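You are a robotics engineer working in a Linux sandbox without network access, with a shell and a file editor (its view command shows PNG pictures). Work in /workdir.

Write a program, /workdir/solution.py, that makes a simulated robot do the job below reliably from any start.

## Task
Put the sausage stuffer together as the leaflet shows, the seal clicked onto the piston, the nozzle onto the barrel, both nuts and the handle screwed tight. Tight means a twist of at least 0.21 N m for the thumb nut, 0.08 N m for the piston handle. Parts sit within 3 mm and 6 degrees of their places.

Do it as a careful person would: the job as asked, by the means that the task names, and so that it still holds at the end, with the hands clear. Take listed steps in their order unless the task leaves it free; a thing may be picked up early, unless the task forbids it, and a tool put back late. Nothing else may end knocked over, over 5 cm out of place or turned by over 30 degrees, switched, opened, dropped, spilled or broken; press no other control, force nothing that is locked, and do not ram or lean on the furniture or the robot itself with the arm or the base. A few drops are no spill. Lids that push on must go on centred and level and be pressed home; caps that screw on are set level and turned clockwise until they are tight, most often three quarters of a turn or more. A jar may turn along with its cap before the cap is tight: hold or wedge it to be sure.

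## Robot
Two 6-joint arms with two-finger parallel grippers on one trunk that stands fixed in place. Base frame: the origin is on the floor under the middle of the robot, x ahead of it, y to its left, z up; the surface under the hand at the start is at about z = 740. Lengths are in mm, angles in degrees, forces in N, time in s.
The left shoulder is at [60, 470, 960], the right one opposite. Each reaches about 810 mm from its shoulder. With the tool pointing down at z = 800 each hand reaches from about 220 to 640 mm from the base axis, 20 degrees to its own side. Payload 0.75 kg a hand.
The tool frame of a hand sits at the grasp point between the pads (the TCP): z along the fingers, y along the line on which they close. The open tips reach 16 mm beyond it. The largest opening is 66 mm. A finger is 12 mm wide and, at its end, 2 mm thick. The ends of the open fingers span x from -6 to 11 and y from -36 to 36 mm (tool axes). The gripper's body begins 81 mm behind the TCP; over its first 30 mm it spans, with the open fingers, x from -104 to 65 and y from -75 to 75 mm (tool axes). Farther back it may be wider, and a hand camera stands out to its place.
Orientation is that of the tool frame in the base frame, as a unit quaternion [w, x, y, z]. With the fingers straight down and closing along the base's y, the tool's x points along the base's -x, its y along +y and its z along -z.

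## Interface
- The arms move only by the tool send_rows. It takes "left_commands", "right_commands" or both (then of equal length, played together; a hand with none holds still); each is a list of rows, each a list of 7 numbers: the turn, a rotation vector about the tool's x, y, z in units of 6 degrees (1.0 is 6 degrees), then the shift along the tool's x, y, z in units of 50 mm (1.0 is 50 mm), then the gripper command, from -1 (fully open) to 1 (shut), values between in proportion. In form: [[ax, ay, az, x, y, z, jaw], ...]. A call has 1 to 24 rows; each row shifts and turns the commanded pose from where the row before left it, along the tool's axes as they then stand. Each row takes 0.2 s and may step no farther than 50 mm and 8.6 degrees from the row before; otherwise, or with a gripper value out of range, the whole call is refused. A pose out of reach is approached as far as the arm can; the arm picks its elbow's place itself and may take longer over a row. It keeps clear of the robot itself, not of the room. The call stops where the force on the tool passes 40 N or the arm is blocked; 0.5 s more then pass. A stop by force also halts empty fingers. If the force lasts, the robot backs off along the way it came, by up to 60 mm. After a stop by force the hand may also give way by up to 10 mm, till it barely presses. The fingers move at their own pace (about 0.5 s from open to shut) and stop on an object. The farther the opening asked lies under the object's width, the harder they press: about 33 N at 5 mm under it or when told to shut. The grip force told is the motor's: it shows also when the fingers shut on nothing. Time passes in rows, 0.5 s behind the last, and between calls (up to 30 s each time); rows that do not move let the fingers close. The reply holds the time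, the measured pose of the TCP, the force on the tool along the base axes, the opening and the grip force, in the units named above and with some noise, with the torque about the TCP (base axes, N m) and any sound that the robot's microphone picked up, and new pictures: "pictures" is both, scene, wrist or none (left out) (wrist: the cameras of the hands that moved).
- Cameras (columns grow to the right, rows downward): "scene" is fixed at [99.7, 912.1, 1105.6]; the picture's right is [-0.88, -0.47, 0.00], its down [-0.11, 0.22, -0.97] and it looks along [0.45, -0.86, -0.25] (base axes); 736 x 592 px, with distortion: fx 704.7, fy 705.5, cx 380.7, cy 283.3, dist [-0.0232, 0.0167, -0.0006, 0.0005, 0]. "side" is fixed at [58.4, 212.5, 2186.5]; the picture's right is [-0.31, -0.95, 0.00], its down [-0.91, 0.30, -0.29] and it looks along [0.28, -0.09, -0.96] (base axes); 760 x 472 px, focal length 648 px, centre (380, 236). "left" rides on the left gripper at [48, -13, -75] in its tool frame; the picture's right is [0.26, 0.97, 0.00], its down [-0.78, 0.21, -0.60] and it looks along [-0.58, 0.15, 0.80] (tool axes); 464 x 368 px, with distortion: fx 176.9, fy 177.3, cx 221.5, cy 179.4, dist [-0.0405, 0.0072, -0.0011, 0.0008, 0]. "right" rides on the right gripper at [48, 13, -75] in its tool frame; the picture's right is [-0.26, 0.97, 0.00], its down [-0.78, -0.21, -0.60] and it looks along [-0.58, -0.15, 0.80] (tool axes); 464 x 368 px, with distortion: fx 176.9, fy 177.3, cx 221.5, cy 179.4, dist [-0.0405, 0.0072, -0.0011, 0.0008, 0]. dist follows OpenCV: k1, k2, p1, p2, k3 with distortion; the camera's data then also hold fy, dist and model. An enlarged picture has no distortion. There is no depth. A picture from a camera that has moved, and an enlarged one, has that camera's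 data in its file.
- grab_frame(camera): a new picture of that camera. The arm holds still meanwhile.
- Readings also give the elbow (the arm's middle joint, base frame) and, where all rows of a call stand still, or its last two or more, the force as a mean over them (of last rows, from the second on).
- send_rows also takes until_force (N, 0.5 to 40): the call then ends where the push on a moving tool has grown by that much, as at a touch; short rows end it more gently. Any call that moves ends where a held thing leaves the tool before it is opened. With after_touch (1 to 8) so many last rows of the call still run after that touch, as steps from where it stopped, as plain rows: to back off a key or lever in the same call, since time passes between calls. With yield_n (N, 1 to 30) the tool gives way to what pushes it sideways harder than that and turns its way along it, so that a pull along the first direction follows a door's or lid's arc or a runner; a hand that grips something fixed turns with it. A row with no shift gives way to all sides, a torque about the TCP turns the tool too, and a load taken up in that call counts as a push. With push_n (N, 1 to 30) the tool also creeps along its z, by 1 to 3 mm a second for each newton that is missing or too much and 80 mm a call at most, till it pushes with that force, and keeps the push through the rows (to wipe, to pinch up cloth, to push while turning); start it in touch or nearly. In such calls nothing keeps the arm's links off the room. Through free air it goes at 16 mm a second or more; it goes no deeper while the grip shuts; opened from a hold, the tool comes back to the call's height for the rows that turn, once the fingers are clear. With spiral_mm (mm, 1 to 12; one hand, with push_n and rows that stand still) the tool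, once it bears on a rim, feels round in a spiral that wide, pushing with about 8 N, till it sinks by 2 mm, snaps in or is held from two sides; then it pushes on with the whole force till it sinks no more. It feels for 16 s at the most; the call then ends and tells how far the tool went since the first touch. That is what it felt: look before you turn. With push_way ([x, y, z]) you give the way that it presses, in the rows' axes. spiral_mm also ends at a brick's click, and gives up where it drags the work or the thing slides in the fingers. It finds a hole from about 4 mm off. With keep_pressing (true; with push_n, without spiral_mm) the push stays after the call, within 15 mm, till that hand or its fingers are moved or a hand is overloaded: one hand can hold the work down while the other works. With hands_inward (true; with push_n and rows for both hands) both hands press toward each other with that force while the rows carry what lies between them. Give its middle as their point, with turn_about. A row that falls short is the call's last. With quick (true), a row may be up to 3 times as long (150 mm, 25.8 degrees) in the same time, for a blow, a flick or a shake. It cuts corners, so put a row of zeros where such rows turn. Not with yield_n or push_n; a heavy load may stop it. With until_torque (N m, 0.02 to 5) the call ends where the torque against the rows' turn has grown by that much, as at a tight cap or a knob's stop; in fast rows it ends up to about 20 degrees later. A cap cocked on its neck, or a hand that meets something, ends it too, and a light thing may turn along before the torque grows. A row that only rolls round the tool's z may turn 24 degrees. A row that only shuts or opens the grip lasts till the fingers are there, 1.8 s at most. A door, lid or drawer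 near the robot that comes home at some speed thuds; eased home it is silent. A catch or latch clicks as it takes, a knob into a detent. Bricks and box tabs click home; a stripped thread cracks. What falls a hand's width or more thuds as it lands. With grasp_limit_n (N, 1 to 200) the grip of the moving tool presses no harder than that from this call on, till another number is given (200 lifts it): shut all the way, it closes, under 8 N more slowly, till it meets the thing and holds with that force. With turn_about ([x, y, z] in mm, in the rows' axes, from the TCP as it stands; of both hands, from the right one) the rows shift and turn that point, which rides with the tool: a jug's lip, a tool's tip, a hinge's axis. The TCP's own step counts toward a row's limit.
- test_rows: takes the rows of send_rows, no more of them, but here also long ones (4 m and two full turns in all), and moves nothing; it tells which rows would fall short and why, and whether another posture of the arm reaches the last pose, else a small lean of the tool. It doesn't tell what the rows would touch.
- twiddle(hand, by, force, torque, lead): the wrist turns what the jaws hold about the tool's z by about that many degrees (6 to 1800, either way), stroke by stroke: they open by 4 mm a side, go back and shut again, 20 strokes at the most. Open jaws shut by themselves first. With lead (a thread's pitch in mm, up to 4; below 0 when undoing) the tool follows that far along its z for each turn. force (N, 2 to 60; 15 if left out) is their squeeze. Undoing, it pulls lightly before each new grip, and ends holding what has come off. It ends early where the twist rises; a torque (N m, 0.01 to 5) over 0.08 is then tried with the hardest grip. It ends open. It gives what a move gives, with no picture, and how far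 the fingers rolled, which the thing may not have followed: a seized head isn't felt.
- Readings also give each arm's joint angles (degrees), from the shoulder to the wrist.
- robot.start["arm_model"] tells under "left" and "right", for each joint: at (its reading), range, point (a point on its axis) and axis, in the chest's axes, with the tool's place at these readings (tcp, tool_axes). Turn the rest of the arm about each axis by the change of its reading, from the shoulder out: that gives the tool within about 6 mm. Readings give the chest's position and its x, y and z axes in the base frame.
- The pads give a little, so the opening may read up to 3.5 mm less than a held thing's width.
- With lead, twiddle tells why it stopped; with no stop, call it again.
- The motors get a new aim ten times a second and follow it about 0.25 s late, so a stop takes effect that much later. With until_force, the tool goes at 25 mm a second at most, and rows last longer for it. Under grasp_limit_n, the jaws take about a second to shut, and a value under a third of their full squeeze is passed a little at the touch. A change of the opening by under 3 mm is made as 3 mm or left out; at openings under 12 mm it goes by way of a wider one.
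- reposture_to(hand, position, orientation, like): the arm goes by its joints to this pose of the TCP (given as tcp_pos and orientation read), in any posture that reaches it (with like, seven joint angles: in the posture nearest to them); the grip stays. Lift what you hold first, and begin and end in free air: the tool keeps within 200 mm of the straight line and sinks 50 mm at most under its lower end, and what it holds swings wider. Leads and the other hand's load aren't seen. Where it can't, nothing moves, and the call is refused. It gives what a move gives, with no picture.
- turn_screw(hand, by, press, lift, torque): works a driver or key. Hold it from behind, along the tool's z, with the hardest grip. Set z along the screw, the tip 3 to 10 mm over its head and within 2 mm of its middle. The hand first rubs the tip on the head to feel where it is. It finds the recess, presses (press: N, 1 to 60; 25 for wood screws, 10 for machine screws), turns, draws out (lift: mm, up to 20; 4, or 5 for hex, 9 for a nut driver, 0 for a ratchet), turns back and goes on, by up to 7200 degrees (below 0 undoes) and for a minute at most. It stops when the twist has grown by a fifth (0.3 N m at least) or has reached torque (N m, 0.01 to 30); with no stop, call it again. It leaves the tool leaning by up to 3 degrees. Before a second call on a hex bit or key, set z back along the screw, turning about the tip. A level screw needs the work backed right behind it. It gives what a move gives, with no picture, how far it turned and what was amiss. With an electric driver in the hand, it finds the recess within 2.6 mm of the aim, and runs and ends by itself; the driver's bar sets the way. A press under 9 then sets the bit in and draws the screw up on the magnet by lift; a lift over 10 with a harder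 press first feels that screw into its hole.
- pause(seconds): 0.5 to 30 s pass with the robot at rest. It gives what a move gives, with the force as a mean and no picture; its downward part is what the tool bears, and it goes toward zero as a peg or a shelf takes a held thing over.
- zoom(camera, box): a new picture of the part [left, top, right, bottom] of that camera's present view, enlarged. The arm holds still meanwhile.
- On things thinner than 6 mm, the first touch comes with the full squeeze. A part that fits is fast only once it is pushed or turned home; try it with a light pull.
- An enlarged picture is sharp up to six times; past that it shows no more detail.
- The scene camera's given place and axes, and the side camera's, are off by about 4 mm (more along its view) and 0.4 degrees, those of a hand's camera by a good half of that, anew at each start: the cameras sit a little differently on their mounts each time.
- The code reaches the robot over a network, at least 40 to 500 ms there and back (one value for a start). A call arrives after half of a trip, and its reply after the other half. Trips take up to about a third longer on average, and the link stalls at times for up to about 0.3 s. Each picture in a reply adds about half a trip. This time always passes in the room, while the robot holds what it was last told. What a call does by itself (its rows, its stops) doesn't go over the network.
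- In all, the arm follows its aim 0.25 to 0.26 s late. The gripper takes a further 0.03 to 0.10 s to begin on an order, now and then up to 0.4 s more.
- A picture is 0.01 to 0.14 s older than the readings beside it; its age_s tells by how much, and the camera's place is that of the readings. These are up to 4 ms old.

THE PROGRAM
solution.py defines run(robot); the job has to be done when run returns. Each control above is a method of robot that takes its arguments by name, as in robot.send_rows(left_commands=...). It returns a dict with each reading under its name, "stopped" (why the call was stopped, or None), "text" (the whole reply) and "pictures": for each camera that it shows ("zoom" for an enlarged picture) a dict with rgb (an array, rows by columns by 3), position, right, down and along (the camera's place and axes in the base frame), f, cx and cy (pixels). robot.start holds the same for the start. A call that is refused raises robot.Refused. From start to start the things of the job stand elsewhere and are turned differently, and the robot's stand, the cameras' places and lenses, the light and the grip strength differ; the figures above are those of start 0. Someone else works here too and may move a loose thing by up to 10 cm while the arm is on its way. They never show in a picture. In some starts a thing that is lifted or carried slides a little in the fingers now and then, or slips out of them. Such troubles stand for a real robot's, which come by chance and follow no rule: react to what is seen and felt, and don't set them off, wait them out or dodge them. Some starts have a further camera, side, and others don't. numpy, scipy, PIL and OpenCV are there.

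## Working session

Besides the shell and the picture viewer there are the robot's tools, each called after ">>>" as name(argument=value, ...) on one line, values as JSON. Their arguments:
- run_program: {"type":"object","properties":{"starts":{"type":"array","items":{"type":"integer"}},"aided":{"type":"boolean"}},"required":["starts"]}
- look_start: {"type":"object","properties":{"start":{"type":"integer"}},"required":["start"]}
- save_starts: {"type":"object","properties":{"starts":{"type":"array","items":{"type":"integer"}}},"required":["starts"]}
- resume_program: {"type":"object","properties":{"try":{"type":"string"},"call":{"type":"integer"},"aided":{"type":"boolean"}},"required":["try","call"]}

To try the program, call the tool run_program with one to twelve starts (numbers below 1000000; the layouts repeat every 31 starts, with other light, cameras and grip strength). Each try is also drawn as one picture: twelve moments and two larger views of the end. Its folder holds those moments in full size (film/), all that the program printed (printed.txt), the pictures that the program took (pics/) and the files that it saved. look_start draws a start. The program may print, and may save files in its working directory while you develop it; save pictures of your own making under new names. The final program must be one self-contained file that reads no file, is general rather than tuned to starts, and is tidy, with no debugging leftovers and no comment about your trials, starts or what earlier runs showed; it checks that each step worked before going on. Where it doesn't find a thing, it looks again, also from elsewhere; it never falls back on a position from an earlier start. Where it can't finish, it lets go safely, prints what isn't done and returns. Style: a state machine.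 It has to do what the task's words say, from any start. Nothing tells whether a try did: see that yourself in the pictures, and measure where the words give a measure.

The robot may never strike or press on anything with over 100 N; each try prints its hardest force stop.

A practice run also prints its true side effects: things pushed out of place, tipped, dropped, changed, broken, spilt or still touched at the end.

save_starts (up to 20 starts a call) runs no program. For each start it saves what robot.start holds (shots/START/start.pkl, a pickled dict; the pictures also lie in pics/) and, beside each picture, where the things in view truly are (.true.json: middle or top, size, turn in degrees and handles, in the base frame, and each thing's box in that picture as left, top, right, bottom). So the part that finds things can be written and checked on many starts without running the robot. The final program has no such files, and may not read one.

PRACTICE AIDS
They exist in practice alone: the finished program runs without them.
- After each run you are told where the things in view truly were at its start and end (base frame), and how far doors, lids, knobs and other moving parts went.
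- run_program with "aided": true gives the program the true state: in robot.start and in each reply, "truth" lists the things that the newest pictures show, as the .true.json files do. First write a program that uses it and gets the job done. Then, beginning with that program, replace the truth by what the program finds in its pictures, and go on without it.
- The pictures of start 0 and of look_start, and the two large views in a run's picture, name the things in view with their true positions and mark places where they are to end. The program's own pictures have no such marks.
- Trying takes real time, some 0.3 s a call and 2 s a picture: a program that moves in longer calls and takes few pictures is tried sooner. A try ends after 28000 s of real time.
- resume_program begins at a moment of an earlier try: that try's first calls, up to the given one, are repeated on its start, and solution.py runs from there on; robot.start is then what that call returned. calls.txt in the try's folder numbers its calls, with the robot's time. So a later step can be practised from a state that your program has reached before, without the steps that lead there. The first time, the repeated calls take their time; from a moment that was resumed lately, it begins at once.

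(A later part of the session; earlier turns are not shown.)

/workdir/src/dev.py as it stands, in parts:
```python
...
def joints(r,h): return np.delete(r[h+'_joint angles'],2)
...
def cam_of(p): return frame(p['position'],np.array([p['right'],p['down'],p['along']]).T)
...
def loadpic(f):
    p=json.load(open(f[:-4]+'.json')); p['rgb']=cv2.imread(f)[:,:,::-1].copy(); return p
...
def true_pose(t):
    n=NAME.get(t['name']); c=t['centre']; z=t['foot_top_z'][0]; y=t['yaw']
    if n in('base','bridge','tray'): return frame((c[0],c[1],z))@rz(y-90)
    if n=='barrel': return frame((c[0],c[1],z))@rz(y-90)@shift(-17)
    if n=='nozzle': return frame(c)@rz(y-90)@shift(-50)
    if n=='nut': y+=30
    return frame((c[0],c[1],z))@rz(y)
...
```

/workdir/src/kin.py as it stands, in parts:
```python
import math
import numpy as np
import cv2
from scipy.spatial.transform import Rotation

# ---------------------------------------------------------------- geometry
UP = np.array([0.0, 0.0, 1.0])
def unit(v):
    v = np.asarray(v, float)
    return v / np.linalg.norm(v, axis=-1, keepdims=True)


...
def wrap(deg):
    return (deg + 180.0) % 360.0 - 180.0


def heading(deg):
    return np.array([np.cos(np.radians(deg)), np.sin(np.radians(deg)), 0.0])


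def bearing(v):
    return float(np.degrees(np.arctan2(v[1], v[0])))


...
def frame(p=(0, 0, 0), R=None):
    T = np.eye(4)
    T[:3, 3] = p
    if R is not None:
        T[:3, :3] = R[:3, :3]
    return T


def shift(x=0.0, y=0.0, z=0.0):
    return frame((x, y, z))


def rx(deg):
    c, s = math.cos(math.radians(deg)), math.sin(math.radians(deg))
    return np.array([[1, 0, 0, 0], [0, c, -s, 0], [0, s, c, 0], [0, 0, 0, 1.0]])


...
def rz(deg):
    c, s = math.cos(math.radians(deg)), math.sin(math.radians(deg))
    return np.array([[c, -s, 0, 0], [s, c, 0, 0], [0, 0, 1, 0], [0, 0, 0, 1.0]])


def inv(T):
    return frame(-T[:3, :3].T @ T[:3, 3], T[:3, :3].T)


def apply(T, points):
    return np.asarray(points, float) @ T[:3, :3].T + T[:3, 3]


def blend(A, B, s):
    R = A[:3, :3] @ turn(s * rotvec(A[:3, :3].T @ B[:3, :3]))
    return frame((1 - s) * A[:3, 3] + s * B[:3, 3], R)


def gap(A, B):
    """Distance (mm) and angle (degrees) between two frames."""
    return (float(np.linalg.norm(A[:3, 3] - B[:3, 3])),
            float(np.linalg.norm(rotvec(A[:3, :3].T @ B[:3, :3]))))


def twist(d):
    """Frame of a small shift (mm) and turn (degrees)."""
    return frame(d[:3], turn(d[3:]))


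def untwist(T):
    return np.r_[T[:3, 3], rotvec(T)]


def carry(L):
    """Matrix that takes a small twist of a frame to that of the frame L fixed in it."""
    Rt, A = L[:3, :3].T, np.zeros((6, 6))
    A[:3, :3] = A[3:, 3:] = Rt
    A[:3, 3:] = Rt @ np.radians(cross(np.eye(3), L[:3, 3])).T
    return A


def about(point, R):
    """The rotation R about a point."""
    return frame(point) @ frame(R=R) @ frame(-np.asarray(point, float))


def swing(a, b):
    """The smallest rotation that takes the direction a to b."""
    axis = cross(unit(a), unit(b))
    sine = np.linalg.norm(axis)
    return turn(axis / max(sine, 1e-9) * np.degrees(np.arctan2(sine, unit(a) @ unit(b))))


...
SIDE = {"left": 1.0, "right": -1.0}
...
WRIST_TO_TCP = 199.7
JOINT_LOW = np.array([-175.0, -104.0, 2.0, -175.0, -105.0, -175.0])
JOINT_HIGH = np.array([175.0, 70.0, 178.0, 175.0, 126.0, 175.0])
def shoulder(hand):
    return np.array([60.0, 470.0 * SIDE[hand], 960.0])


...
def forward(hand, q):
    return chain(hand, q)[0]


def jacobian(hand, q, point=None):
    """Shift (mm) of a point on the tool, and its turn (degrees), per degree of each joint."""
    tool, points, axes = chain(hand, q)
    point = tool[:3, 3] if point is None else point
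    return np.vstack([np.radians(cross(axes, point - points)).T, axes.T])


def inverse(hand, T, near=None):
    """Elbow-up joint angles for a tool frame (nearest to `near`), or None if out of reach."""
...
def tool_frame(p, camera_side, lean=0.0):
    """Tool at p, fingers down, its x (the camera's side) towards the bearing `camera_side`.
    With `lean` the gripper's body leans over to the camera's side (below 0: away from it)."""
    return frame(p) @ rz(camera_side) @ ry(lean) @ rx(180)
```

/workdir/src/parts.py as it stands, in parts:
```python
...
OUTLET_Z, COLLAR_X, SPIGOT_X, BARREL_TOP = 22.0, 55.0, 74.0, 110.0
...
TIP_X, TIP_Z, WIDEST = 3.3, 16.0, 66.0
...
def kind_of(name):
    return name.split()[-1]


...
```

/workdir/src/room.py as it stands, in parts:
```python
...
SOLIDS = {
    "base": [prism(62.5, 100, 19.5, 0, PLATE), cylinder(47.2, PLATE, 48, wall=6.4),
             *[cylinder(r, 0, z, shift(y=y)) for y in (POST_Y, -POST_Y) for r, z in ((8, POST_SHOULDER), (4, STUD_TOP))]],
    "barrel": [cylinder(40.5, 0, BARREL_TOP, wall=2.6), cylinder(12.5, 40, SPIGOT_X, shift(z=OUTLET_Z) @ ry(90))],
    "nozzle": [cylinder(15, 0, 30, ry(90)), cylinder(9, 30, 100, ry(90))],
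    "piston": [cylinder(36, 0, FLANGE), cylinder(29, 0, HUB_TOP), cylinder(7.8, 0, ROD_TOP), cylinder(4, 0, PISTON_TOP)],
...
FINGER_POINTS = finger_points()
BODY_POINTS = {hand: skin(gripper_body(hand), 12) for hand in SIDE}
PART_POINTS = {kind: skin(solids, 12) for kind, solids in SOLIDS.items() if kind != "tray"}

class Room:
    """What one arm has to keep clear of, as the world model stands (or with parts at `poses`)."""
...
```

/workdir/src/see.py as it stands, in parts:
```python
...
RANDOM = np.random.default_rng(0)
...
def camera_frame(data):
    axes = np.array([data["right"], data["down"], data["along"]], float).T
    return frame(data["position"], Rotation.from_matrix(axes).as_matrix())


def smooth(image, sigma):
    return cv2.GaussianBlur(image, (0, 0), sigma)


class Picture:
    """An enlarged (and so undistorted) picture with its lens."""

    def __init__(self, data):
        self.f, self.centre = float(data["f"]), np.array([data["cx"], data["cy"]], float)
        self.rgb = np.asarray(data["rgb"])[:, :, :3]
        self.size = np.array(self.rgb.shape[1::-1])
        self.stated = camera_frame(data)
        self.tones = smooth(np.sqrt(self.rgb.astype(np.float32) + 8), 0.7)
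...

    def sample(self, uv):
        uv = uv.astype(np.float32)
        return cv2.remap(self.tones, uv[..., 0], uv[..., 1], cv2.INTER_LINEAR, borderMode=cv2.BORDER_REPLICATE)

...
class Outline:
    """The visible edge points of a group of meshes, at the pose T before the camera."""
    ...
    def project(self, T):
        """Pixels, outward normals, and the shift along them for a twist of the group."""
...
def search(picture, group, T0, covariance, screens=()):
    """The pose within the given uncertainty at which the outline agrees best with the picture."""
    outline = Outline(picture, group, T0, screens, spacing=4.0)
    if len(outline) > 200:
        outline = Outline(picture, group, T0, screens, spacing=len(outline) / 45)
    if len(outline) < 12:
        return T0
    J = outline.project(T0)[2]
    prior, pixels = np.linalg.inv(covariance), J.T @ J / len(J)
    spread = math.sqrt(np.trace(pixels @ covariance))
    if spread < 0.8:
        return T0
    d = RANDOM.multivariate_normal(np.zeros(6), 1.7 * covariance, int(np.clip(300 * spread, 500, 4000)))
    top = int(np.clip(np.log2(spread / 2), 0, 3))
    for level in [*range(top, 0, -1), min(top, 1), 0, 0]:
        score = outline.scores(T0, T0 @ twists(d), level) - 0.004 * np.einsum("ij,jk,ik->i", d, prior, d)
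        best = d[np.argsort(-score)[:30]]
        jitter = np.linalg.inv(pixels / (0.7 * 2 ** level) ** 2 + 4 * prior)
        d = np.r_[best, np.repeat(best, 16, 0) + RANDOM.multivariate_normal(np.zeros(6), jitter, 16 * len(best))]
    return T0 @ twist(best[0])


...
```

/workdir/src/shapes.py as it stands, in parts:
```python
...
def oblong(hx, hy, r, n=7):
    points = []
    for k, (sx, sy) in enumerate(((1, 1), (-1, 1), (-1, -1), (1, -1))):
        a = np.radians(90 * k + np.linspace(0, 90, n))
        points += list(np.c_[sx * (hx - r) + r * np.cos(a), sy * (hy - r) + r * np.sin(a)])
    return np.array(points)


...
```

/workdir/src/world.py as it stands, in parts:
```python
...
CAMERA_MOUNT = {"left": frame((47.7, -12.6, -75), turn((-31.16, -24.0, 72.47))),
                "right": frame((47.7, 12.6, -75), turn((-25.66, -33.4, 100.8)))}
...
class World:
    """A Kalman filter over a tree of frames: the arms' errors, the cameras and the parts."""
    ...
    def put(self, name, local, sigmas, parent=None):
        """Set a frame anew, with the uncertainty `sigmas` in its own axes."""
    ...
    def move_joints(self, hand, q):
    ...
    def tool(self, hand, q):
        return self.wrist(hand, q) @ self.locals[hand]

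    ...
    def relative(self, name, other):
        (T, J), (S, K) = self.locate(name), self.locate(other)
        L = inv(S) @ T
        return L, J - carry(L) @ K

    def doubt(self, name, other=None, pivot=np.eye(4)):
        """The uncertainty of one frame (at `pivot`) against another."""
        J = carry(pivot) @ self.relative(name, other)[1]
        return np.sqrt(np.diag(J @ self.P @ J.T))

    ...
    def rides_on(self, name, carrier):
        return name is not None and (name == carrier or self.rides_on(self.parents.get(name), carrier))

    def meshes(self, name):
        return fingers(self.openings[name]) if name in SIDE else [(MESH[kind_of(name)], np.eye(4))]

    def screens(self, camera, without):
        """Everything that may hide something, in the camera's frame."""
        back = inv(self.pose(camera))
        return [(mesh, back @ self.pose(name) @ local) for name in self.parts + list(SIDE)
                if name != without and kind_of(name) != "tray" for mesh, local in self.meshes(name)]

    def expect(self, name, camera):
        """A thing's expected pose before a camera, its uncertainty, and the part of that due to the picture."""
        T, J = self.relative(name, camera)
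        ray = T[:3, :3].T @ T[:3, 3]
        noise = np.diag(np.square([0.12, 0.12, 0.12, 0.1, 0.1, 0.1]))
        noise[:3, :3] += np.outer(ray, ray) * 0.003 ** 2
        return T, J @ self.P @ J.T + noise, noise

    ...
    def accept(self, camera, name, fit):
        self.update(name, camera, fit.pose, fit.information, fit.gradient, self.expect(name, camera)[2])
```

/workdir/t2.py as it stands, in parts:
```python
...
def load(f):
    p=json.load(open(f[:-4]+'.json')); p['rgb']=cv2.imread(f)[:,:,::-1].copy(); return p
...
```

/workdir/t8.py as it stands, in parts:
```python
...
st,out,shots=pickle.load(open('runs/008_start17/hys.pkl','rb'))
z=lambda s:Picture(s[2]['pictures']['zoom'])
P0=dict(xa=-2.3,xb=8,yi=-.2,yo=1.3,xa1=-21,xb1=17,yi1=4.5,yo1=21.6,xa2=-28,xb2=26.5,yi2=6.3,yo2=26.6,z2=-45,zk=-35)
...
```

View /workdir/v/a.png

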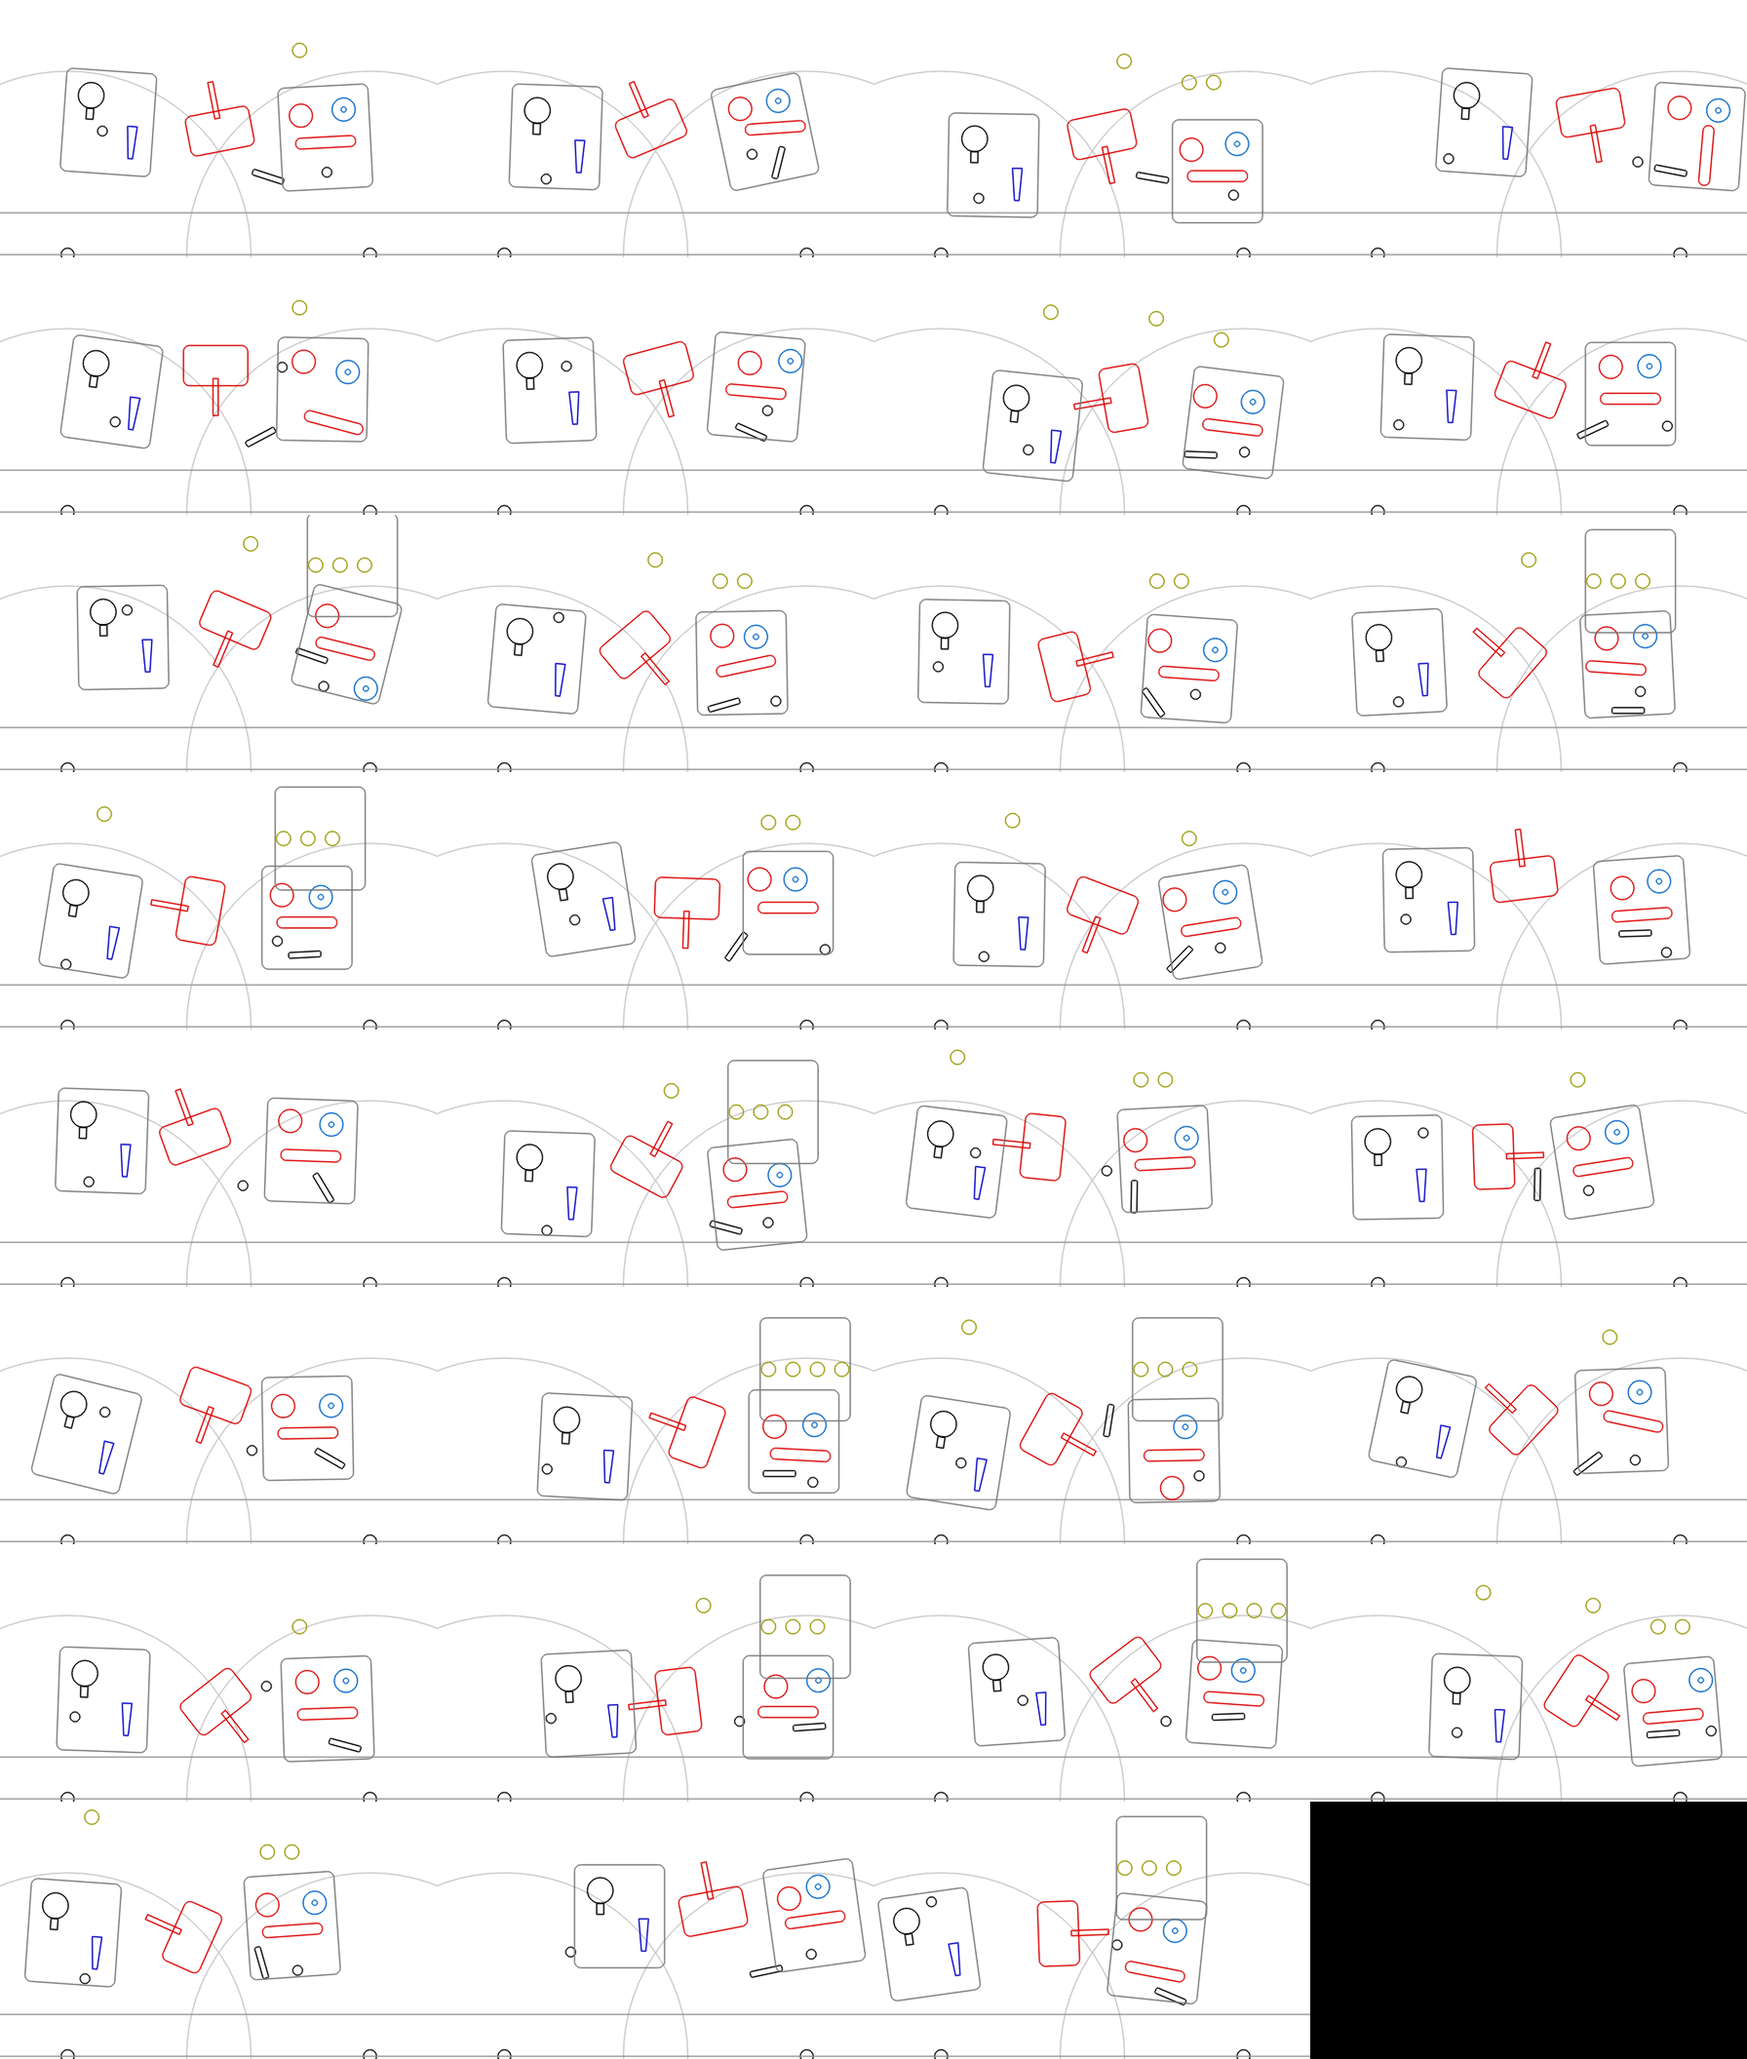

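```bash
cd /workdir; python - <<'EOF'
import sys; sys.path.insert(0,'src')
from dev import *
import glob
for f in sorted(glob.glob('runs/007_start24/pics/*zoom*.png'))[:5]+sorted(glob.glob('runs/009_start24/pics/*zoom*.png'))[:6]+sorted(glob.glob('runs/005_start0/pics/*zoom*.png'))[:6]:
    p=loadpic(f); print(f[5:],p['rgb'].shape,p['f'],p['cx'],p['cy'],p['along'])
p=loadpic('start0/pics/000_side.png'); C=cam_of(p)
for uv in [(240,386),(450,318),(640,258),(660,250)]:
    r=C[:3,:3]@[(uv[0]-p['cx'])/p['f'],(uv[1]-p['cy'])/p['f'],1]; print(C[:3,3]+r*(740-C[2,3])/r[2])
from parts import *
L=pickle.load(open('layouts.pkl','rb'))
for s in range(31):
    sh=[t['centre'] for n,ts in L[s].items() if 'oregano' in n for t in ts]
    tr=[t for t in L[s]['parts tray'] if t['centre'][0]<600]
    near=[apply(true_pose(t),np.c_[oblong(160,140,20),np.zeros(28)])[:,0].min() for t in tr]
    print(s,sh[0][:2] if sh else None,np.round(np.array(near)-(sh[0][0] if sh else 0)),end=' | ')
EOF
```

```text
007_start24/pics/009_zoom.png (374, 464, 3) 166.7 222.6 181.2 [0.5947, 0.0502, -0.8024]
007_start24/pics/010_zoom.png (374, 464, 3) 427.7 216.0 359.3 [0.5946, 0.0502, -0.8024]
007_start24/pics/013_zoom.png (374, 464, 3) 166.7 222.6 181.2 [0.7106, 0.6185, -0.3354]
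007_start24/pics/014_zoom.png (374, 464, 3) 423.7 198.5 445.0 [0.7107, 0.6185, -0.3354]
007_start24/pics/023_zoom.png (374, 464, 3) 166.7 222.6 181.2 [0.5543, -0.2263, -0.8009]
009_start24/pics/004_zoom.png (589, 736, 3) 2252.4 429.4 391.3 [0.3517, 0.857, -0.3767]
009_start24/pics/005_zoom.png (589, 736, 3) 4526.1 750.0 851.5 [0.3517, 0.857, -0.3767]
009_start24/pics/006_zoom.png (589, 736, 3) 2087.4 -212.0 47.2 [0.3517, 0.857, -0.3767]
009_start24/pics/007_zoom.png (589, 736, 3) 2466.2 124.9 -232.0 [0.3517, 0.857, -0.3767]
009_start24/pics/008_zoom.png (589, 736, 3) 4526.1 1035.6 566.5 [0.3517, 0.857, -0.3767]
009_start24/pics/009_zoom.png (589, 736, 3) 4518.3 -400.3 -365.9 [0.3517, 0.857, -0.3767]
[248.8  471.07 740.  ]
[246.08 -14.63 740.  ]
[ 240.14 -479.08  740.  ]
[ 243.18 -531.24  740.  ]
0 [695.0, -251.0] [-437. -392.] | 1 None [262. 260.] | 2 [595.0, -301.0] [-436. -419.] | 3 None [259. 303.] | 4 [695.0, -251.0] [-436. -416.] | 5 None [274. 279.] | 6 [595.0, -401.0] [-439. -430.] | 7 None [284. 267.] | 8 [695.0, -301.0] [-431. -387.] | 9 [645.0, -201.0] [-412. -416.] | 10 [645.0, -201.0] [-440. -381.] | 11 [645.0, -201.0] [-425. -418.] | 12 [645.0, -201.0] [-406. -433.] | 13 [695.0, -351.0] [-410. -416.] | 14 [645.0, -301.0] [-398. -437.] | 15 None [292. 255.] | 16 None [341. 310.] | 17 [595.0, -251.0] [-429. -160. -387.] | 18 [695.0, -151.0] [-428. -412.] | 19 [695.0, -151.0] [-433. -434.] | 20 None [209. 250.] | 21 [595.0, -351.0] [-384. -406. -160.] | 22 [595.0, -151.0] [-436. -414. -160.] | 23 [695.0, -251.0] [-435. -423.] | 24 [595.0, -251.0] [-391. -419.] | 25 [595.0, -351.0] [-405. -410. -160.] | 26 [645.0, -351.0] [-420. -427.] | 27 [595.0, -401.0] [-412. -433.] | 28 [695.0, -151.0] [-419. -397.] | 29 None [335. 323.] | 30 [645.0, -101.0] [-422. -412.] |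 
```

```bash
cd /workdir; cat > src/plan.py <<'EOF'
from room import *

# ---------------------------------------------------------------- planning


def posture(hand, T):
    """The joint angles for a tool frame if the arm works well there, else None."""
    q = inverse(hand, T)
    if q is None or not (-75 < q[0] < 125 and -75 < q[1] < 66 and 27 < q[2] < 160
                         and abs(q[3]) < 120 and 16 < q[4] < 118 and abs(q[5]) < 160):
        return None
    return q


def strain(q):
    """A cost that grows as a posture nears its limits."""
    over = np.array([(50 - q[2]) / 12, (q[2] - 135) / 20, (abs(q[3]) - 60) / 40, (40 - q[4]) / 14,
                     (q[4] - 100) / 10, (abs(q[5]) - 70) / 60])
    return float((np.maximum(over, 0) ** 2).sum())


def lifted(hand, q, rise):
    """The posture with the tool that much higher, drawn in towards the shoulder as far as needed."""
    T = forward(hand, q)
    inward = heading(bearing(shoulder(hand) - T[:3, 3]))
    for back in range(0, 260, 20):
        high = inverse(hand, frame(rise * UP + back * inward) @ T, q)
        if high is not None and high[2] > min(q[2], 35) - 1:
            return high if high[4] < JOINT_HIGH[4] - 4 else None
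    return None


def between(hand, a, b):
    """Postures from a to b, some 25 mm apart, with the tool's tilt changing evenly."""
    A, B = forward(hand, a), forward(hand, b)
    count = int(max(abs(b - a) / [3, 3, 4, 6, 6, 7])) + 1
    path = []
    for s in np.arange(1, count + 1) / count:
        q = a + s * (b - a)
        T = forward(hand, q)
        up = T[:3, :3] @ ((1 - s) * A[2, :3] + s * B[2, :3])
        level = inverse(hand, about(apply(T, (0, 0, -WRIST_TO_TCP)), swing(up, UP)) @ T, q)
        path.append((q, level))
    steps = np.diff([a] + [q if level is None else level for q, level in path], axis=0)
    even = all(level is not None and level[4] > 12 for _, level in path) and abs(steps).max() < 14
    return [level if even else q for q, level in path]


def route(room, start, goal, opening, load=(), margin=18.0):
    """A joint path that keeps clear of everything, or None."""
    hand, seen = room.hand, {}

    def clearance(q):
        key = tuple(q.round(2))
        if key not in seen:
            seen[key] = room.clearance(q, opening, load)
        return seen[key]

    ends = [(forward(hand, q), min(clearance(q), margin)) for q in (start, goal)]

    def free(path):
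        for q in sorted(path, key=lambda q: hash(q[1])):
            T = forward(hand, q)
            if clearance(q) < min(margin, *[spare - 2.5 + 0.15 * gap(T, E)[0] for E, spare in ends]):
                return False
        return True

    rises = (0, 40, 90, 150, 220, 300)
    firsts, lasts = ([(rise, high) for rise in rises for high in [lifted(hand, q, rise) if rise else q] if high is not None]
                     for q in (start, goal))
    firsts = [(rise, q) for rise, q in firsts if not rise or free(between(hand, start, q))]
    lasts = [(rise, q) for rise, q in lasts if not rise or free(between(hand, q, goal))]
    options = [(up + down, [a, b]) for up, a in firsts for down, b in lasts]
    for share in (0.5, 0.0, 1.0):
        for fold in (100, 135):
            via = start + share * (goal - start)
            via[1:5] = 65 - fold, fold, 0, 100
            options += [(cost + 600, [a, via, b]) for cost, (a, b) in options[:len(firsts) * len(lasts)]]
    for _, vias in sorted(options, key=lambda option: option[0])[:90]:
        stops = [start, *vias, goal]
        legs = [between(hand, a, b) for a, b in zip(stops, stops[1:]) if a is not b]
        if all(free(leg) for leg in legs):
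            return [q for leg in legs for q in leg]
    return None


def viewpoints(hand, target, ranges=(160, 230, 320)):
    """Postures from which the hand's camera sees a point."""
    home = bearing(shoulder(hand) - target)
    for distance in ranges:
        for side in range(-100, 101, 25):
            for height, lean in ((12, 35), (30, 15), (55, 0), (75, -15)):
                T = tool_frame((0, 0, 0), home + side - 10 * SIDE[hand], lean)
                eye = target + distance * (heading(home + side) * math.cos(math.radians(height))
                                           + UP * math.sin(math.radians(height)))
                q = posture(hand, frame(eye - (T @ CAMERA_MOUNT[hand])[:3, 3]) @ T)
                if q is not None and strain(q) < 3:
                    yield q


class Grasp:
    """A tool frame in a part's frame, the part's width there, and the opening on the way to it."""

    def __init__(self, pose, width, opening, cost=0.0):
        self.pose, self.width, self.opening, self.cost = pose, width, opening, cost


def pinch(p, camera_side, lean=0.0, depth=0.0):
    """The tool frame whose pads meet at p, `depth` beyond the TCP."""
    return tool_frame(p, camera_side, lean) @ shift(-1.5 - 0.11 * depth, 0, -depth)


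def barrel_grasps():
    return [Grasp(rz(around) @ pinch((39.5, 0, BARREL_TOP - 10), side, lean), 3, 26, (lean / 30) ** 2)
            for around in range(0, 360, 15) for side in (90, -90) for lean in (0, 15, 30, 45, -15, -30, -45)]


def nozzle_grasps():
    return [Grasp(rx(roll) @ pinch((47, 0, 0), side, sign * lean, 5), 18.5, 40,
                  (roll / 25) ** 2 + ((lean - 20) / 40) ** 2)
            for side, sign in ((0, 1), (180, -1)) for roll in (0, 15, -15, 30, -30) for lean in range(-15, 61, 15)]


def seal_grasps():
    return [Grasp(rz(around) @ pinch((32.9, 0, 7), side, lean, 12), 7, 24, ((abs(lean) - 45) / 30) ** 2)
            for around in range(0, 360, 20) for side in (90, -90) for lean in (35, 45, 52, -45, -60)]


def piston_grasps():
    return [Grasp(pinch((0, 0, 160), side, lean, 3), 13.9, 40, (lean / 45) ** 2)
            for side in range(0, 360, 60) for lean in (0, 20, 40, 60, 75, -20, -40)]


def bridge_grasps():
    return [Grasp(pinch((0, y, 7), side, lean, 11), 34, 56, (lean / 25) ** 2 + (y / 20) ** 2)
            for y in (0, 20, -20) for side in (90, -90) for lean in (0, 20, 40, -20)]


def nut_grasps():
    return [Grasp(tool_frame((0, 0, 20), side), 29, 48) for side in range(0, 360, 60)]


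def handle_grasps():
    return [Grasp(tool_frame((0, 0, 25), side), 26, 46) for side in (0, 180)]


GRASPS = {"barrel": barrel_grasps(), "nozzle": nozzle_grasps(), "seal": seal_grasps(), "piston": piston_grasps(),
          "bridge": bridge_grasps(), "nut": nut_grasps(), "handle": handle_grasps()}
EOF
cat > src/arm.py <<'EOF'
from plan import *

# ------------------------------------------------------------- arm control

FRICTION = np.array([0.28, 0.5, 0.4, 0.12, 0.12, 0.15])
JOINT_GRAIN = np.array([0.03, 0.04, 0.05, 0.1, 0.08, 0.15])
STIFFNESS = np.array([150.0, 265.0, 227.0, 60.0, 100.0, 20.0])


class Trouble(Exception):
    """A step did not go as planned."""


def read_pose(reply, hand):
    w, x, y, z = reply[hand + "_orientation"]
    return frame(reply[hand + "_tcp_pos"], Rotation.from_quat([x, y, z, w]).as_matrix())


class Arm:
    """One arm. Each joint sticks until its aim leads it by `sag`, give or take `friction` (degrees)."""

    def __init__(self, rig, hand):
        self.rig, self.world, self.hand = rig, rig.world, hand
        start = rig.robot.start
        self.aim = read_pose(start, hand)
        self.camera_offset = start["pictures"][hand]["position"] - (self.aim @ CAMERA_MOUNT[hand])[:3, 3]
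        self.sag, self.friction, self.pulled = np.zeros(6), FRICTION.copy(), np.zeros(6)
        self.note(start)
        self.width = self.opening

    def note(self, reply):
        hand = self.hand
        angles = np.delete(reply[hand + "_joint angles"], 2)
        exact = inverse(hand, read_pose(reply, hand), angles)
        self.q = angles if exact is None or abs(exact - angles).max() > 1 else exact
        self.force = np.array(reply.get(hand + "_mean force", reply[hand + "_contact_force"]))
        self.torque = np.array(reply[hand + "_ft_torque"])
        self.opening = self.world.openings[hand] = reply[hand + "_opening"]
        self.world.move_joints(hand, self.q)

    def note_picture(self, picture):
        q = inverse(self.hand, frame(-self.camera_offset) @ picture.stated @ inv(CAMERA_MOUNT[self.hand]), self.q)
        if q is not None:
            self.world.move_joints(self.hand, q)

    @property
    def pose(self):
        return self.world.tool(self.hand, self.q)

    @property
    def load(self):
        return [(name, self.world.relative(name, self.hand)[0])
                for name in self.world.parts if self.world.rides_on(name, self.hand)]

    @property
    def lag(self):
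        aimed = inverse(self.hand, self.aim, self.q)
        return self.sag if aimed is None else wrap(aimed - self.q)

    def lead(self, q, force, torque=(0, 0, 0)):
        """How far the aims have to lead the joints for the tool to exert a force (N) and a torque (N m)."""
        J = jacobian(self.hand, q)
        return np.degrees(np.degrees(J[:3].T) @ force / 1000 + J[3:].T @ torque) / STIFFNESS

    def lose_aim(self):
        self.aim = forward(self.hand, self.q + self.sag - self.lead(self.q, self.force, self.torque))
        self.pulled[:] = 0

    def rows(self, aims):
        """Rows that lead the aim through the given poses, none of them too long."""
        rows = []
        for goal in aims:
            start, (distance, angle) = self.aim, gap(self.aim, goal)
            count = int(max(distance / 48, angle / 8.3)) + 1
            for k in range(count):
                aim = blend(start, goal, (k + 1) / count)
                step = np.round(untwist(inv(self.aim) @ aim), 5)
                rows.append([*(step[3:] / 6), *(step[:3] / 50), 1 - 2 * self.width / WIDEST])
                self.aim = self.aim @ twist(step)
        return [[float(x) for x in row] for row in rows]

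    def play(self, aims, **options):
        """Send the aim through poses (as the motors read them). Returns whether all were played."""
        rows = self.rows(aims)
        for k in range(0, len(rows), 24):
            reply = self.rig.call("send_rows", **{self.hand + "_commands": rows[k:k + 24]}, **options)
            halted = reply["stopped"] or "out of reach" in reply["text"]
            if halted or "push_n" in options:
                self.lose_aim()
            if halted:
                return False
        return True

    def follow(self, path, forces=None, rest=1, **options):
        """Lead the joints along a path, each aimed beyond its friction in the way that it has to go.
        `forces` are what the tool is to exert at each of its points."""
        before, reached, pulled, aims = self.q, self.q, np.zeros(6), []
        travel = abs(np.array(path) - before).max(0)
        for k, q in enumerate(path):
            moving = abs(q - reached) > JOINT_GRAIN
            pulled = np.where(moving, np.sign(q - reached), pulled)
            reached = np.where(moving, q, reached)
            lead = self.sag + pulled * (self.friction - 0.04 * (travel < 0.4))
            aims.append(forward(self.hand, reached + lead + (0 if forces is None else self.lead(q, forces[k]))))
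        done = self.play(aims + aims[-1:] * rest, **options)
        if done and forces is None:
            self.learn(pulled, self.q - before, travel)
        else:
            self.pulled[:] = 0
        return done

    def learn(self, pulled, moved, travel):
        """Correct sag and friction by where the joints have come to rest."""
        error = self.lag - self.sag - pulled * self.friction
        slid = (pulled != 0) & ((travel > 0.8) | (moved * pulled > 0.06))
        stuck = (pulled != 0) & ~slid & (error * pulled > -0.03)
        overrun = (pulled == 0) & (abs(error) > self.friction)
        gain = 1.0 if travel.max() > 4 else 0.6
        change = np.select([slid, stuck, overrun], [gain * error, 0.6 * error + 0.04 * pulled,
                                                    error - np.sign(error) * self.friction], 0)
        wider = np.where((gain < 1) & (self.pulled == -pulled) & ~overrun, 0.5 * change * pulled, 0)
        wider = np.clip(self.friction + wider, 0.3 * FRICTION, 2.2 * FRICTION) - self.friction
        self.friction += wider
        self.sag += change - wider * pulled
        self.pulled = np.where(slid, pulled, self.pulled)

    def solve(self, T, near=None):
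        q = self.world.solve(self.hand, T, self.q if near is None else near)
        if q is None or (q < JOINT_LOW).any() or (q > JOINT_HIGH).any():
            raise Trouble(f"the {self.hand} arm can't reach")
        return q

    def line(self, goal, step, start=None):
        """The joint path that takes the fingers straight to a pose."""
        start, path = self.pose if start is None else start, [self.q]
        distance, angle = gap(start, goal)
        count = int(max(distance / step, angle / min(7, step / 2.5))) + 1
        for k in range(count):
            path.append(self.solve(blend(start, goal, (k + 1) / count), path[-1]))
        return path[1:]

    def glide(self, goal, step=12, **options):
        path = self.line(goal, step)
        if len(path) > 1:
            path.insert(-1, 0.25 * path[-2] + 0.75 * path[-1])
        return self.follow(path, **options)

    def settle(self, goal, tolerance=0.6, point=np.zeros(3), tries=8):
        """Bring a point of the hand to its place within the tolerance (mm)."""
        for k in range(tries):
            here, there = self.pose @ frame(point), goal @ frame(point)
            distance, angle = gap(here, there)
            if distance < tolerance * (1 + k / tries) and angle < 0.4 + 0.5 * tolerance:
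                break
            self.glide(goal if angle > 0.3 + 0.3 * tolerance else frame(there[:3, 3] - here[:3, 3]) @ self.pose)

    def travel(self, goal, opening=None):
        """Go to a pose of the fingers by a way that is clear."""
        room = Room(self.world, self.hand)
        self.width = self.width if opening is None else opening
        q = self.solve(goal, inverse(self.hand, goal))
        path = route(room, self.q, q, max(self.width, self.opening), self.load)
        if path is None:
            raise Trouble(f"no clear way for the {self.hand} arm")
        path = [self.q] + path
        path = [0.6 * path[0] + 0.4 * path[1], *path[1:-1], 0.3 * path[-2] + 0.7 * path[-1], path[-1]]
        if not self.follow(path):
            raise Trouble(f"the {self.hand} arm was stopped on its way: {self.rig.reply['stopped']}")

    def jaws(self, width, **options):
        self.width = float(np.clip(width, 0, WIDEST))
        self.play([self.aim], **options)
EOF
cat > src/rig.py <<'EOF'
from arm import *

# ----------------------------------------------------------------- looking


def lens_pixels(lens, points):
    """Where points before a camera appear in its own picture; not a number outside its view."""
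    xy = points[:, :2] / np.maximum(points[:, 2:], 1e-3)
    square = (xy ** 2).sum(1, keepdims=True)
    k1, k2 = lens.get("dist", (0, 0))[:2]
    uv = [lens["cx"], lens["cy"]] + lens["f"] * xy * (1 + k1 * square + k2 * square ** 2)
    inside = (points[:, 2] > 10) & (square[:, 0] < 3.5) & (uv >= 0).all(1) & (uv <= lens["size"]).all(1)
    return np.where(inside[:, None], uv, np.nan)


def ball(middle, radius):
    return middle + radius * unit(np.indices((3, 3, 3)).reshape(3, -1).T - 0.999)


class Rig:
    """The robot with its two arms, its cameras and the world model."""

    def __init__(self, robot):
        self.robot, self.world, self.reply = robot, World(), robot.start
        self.arms = {hand: Arm(self, hand) for hand in SIDE}
        self.lenses = {}
        for name, data in robot.start["pictures"].items():
            self.lenses[name] = {**data, "rgb": None, "size": np.array(data["rgb"].shape[1::-1])}
            if name not in SIDE:
                self.world.put(name + " camera", camera_frame(data), (4, 4, 8, 0.4, 0.4, 0.4))

    def call(self, control, **arguments):
        self.reply = getattr(self.robot, control)(**arguments)
        for arm in self.arms.values():
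            arm.note(self.reply)
        return self.reply

    def points(self, name):
        if name in SIDE:
            tips = FINGER_POINTS[FINGER_POINTS[:, 2] > -36] + [0, self.world.openings[name] / 2, 0]
            return apply(self.world.pose(name), np.r_[tips, tips * [1, -1, 1]])
        return apply(self.world.pose(name), PART_POINTS[kind_of(name)])

    def frame_box(self, camera, points, margin=8.0):
        """The part of a camera's view that shows the points, or None if it shows none."""
        lens = self.lenses[camera]
        uv = lens_pixels(lens, apply(inv(self.world.pose(camera + " camera")), points))
        if np.isnan(uv).all():
            return None
        low, high, size = np.nanmin(uv, 0) - margin, np.nanmax(uv, 0) + margin, lens["size"]
        half = size / 2 * np.clip(((high - low) / size).max(), 1 / 6, 1)
        middle = np.clip((low + high) / 2, half, size - half)
        return [int(round(x)) for x in (*(middle - half), *(middle + half))]

    def zoom(self, camera, box=None):
        box = box or [0, 0, *map(int, self.lenses[camera]["size"])]
        picture = Picture(self.call("zoom", camera=camera, box=box)["pictures"]["zoom"])
        if camera in SIDE:
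            self.arms[camera].note_picture(picture)
        return picture

    def read(self, picture, camera, names, least=0.4):
        """Fit things to a picture, and take in those that agree with it."""
        seen = {}
        for name in names:
            fit = self.world.fit(picture, camera + " camera", name)
            if fit.count >= 20 and fit.score > least and fit.surprise < 6:
                self.world.accept(camera + " camera", name, fit)
                seen[name] = fit
        return seen

    def look(self, camera, names, points=None):
        """Take an enlarged picture of things (or of given points on them) and correct the model by it."""
        points = np.concatenate([self.points(name) for name in names]) if points is None else points
        T, covariance, _ = self.world.expect(names[0], camera + " camera")
        middle = apply(inv(self.world.pose(names[0])), points.mean(0))
        A = carry(frame(middle))[:3]
        blur = math.sqrt(np.trace(A @ covariance @ A.T)) / max(np.linalg.norm(apply(T, middle)), 50)
        box = self.frame_box(camera, points, 6 + 2 * blur * self.lenses[camera]["f"])
        return {} if box is None else self.read(self.zoom(camera, box), camera, names)

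    def foresee(self, camera, names, points, watch):
        """The variances of `watch` (rows over the state) that a look would leave."""
        world, lens, P = self.world, self.lenses[camera], self.world.P
        box = self.frame_box(camera, points)
        if box is not None:
            scale = lens["size"][0] / (box[2] - box[0])
            view = Lens(lens["f"] * scale, (np.array([lens["cx"], lens["cy"]]) - box[:2]) * scale, lens["size"])
            for name in names:
                T, J = world.relative(name, camera + " camera")
                outline = Outline(view, world.meshes(name), T, world.screens(camera + " camera", name), spacing=12)
                if len(outline) >= 10:
                    G = outline.project(T)[2]
                    H, noise = G.T @ G, world.expect(name, camera + " camera")[2]
                    P = P - P @ J.T @ np.linalg.inv(np.eye(6) + H @ (J @ P @ J.T + noise)) @ H @ J @ P
        return np.einsum("ij,jk,ik->i", watch, P, watch)

    def best_view(self, hand, names, points, watch, tried=()):
        """The clear posture from which a free hand's camera would tell most, and what it would leave."""
        arm, room = self.arms[hand], Room(self.world, hand)
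        options = [q for q in viewpoints(hand, points.mean(0)) if all(abs(q - old).max() > 8 for old in tried)]
        kept, best = self.world.joints[hand], (np.inf, None)
        count = 0
        for k in RANDOM.permutation(len(options)):
            T = forward(hand, options[k])
            if count < 16 and room.clearance(options[k], arm.opening, arm.load, T=T) > 14:
                count += 1
                self.world.joints[hand] = self.world.solve(hand, T, options[k])
                if self.world.joints[hand] is not None:
                    left = self.foresee(hand, names, points, watch).sum()
                    best = min(best, (left, options[k]), key=lambda option: option[0])
        self.world.joints[hand] = kept
        return best

    def measure(self, name, other, pivot, needed, points=None, free=(), looks=4):
        """Look from the most telling sides until one frame is known against another within `needed`
        (at `pivot`). The hands `free` may move for it. Returns the things that were seen."""
        world, seen, tried = self.world, set(), []
        names = [n for n in (other, name) if n not in SIDE and n is not None]
        points = np.concatenate([self.points(n) for n in names]) if points is None else points
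        cameras = [camera for camera in self.lenses if camera != "side"]
        for _ in range(looks):
            if seen and (world.doubt(name, other, pivot) < needed).all():
                break
            watch = carry(pivot) @ world.relative(name, other)[1] / np.array(needed)[:, None]
            options = [(self.foresee(camera, names, points, watch).sum(), camera, None) for camera in cameras]
            if not options or min(options)[0] > 1.5:
                for hand in free:
                    left, q = self.best_view(hand, names, points, watch, tried)
                    options += [] if q is None else [(1.3 * left, hand, q)]
            if not options:
                break
            _, camera, q = min(options, key=lambda option: option[0])
            if q is not None:
                tried.append(q)
                try:
                    self.arms[camera].travel(forward(camera, q))
                except NoWay:
                    continue
            cameras = [c for c in cameras if c != camera]
            seen |= set(self.look(camera, names, points))
        return seen
EOF
python - <<'EOF'
import re
s=open('/workdir/src/see.py').read()
old=s[s.index('class Picture:'):s.index('    def sample(self, uv):')]
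new='''class Lens:
    """A camera without distortion."""

    def __init__(self, f, centre, size):
        self.f, self.centre, self.size = float(f), np.array(centre, float), np.array(size)

    def pixel(self, points):
        return self.centre + self.f * points[..., :2] / np.maximum(points[..., 2:], 1e-3)

    def ray(self, pixels):
        xy = (np.asarray(pixels, float) - self.centre) / self.f
        return np.concatenate([xy, np.ones_like(xy[..., :1])], -1)


class Picture(Lens):
    """An enlarged (and so undistorted) picture."""

    def __init__(self, data):
        self.rgb = np.asarray(data["rgb"])[:, :, :3]
        super().__init__(data["f"], (data["cx"], data["cy"]), self.rgb.shape[1::-1])
        self.stated = camera_frame(data)
        self.tones = smooth(np.sqrt(self.rgb.astype(np.float32) + 8), 0.7)
        self.fields = {}

'''
open('/workdir/src/see.py','w').write(s.replace(old,new))
s=open('/workdir/src/arm.py').read()
s=s.replace('''def read_pose''','''class NoWay(Trouble):
    """A move is out of reach or not clear; nothing has moved."""


def read_pose''',1).replace('raise Trouble(f"the {self.hand} arm can\'t reach")','raise NoWay(f"the {self.hand} arm can\'t reach")').replace('raise Trouble(f"no clear way','raise NoWay(f"no clear way')
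open('/workdir/src/arm.py','w').write(s)
s=open('/workdir/src/room.py').read()
s=s.replace('for kind, solids in SOLIDS.items() if kind != "tray"}','for kind, solids in SOLIDS.items()}')
open('/workdir/src/room.py','w').write(s)
s=open('/workdir/src/kin.py').read()
s=s.replace('import math\n','import math\nimport os\n\nos.environ.setdefault("OPENBLAS_NUM_THREADS", "1")\n',1) if 0 else s
EOF
```

```text
(no output)
```

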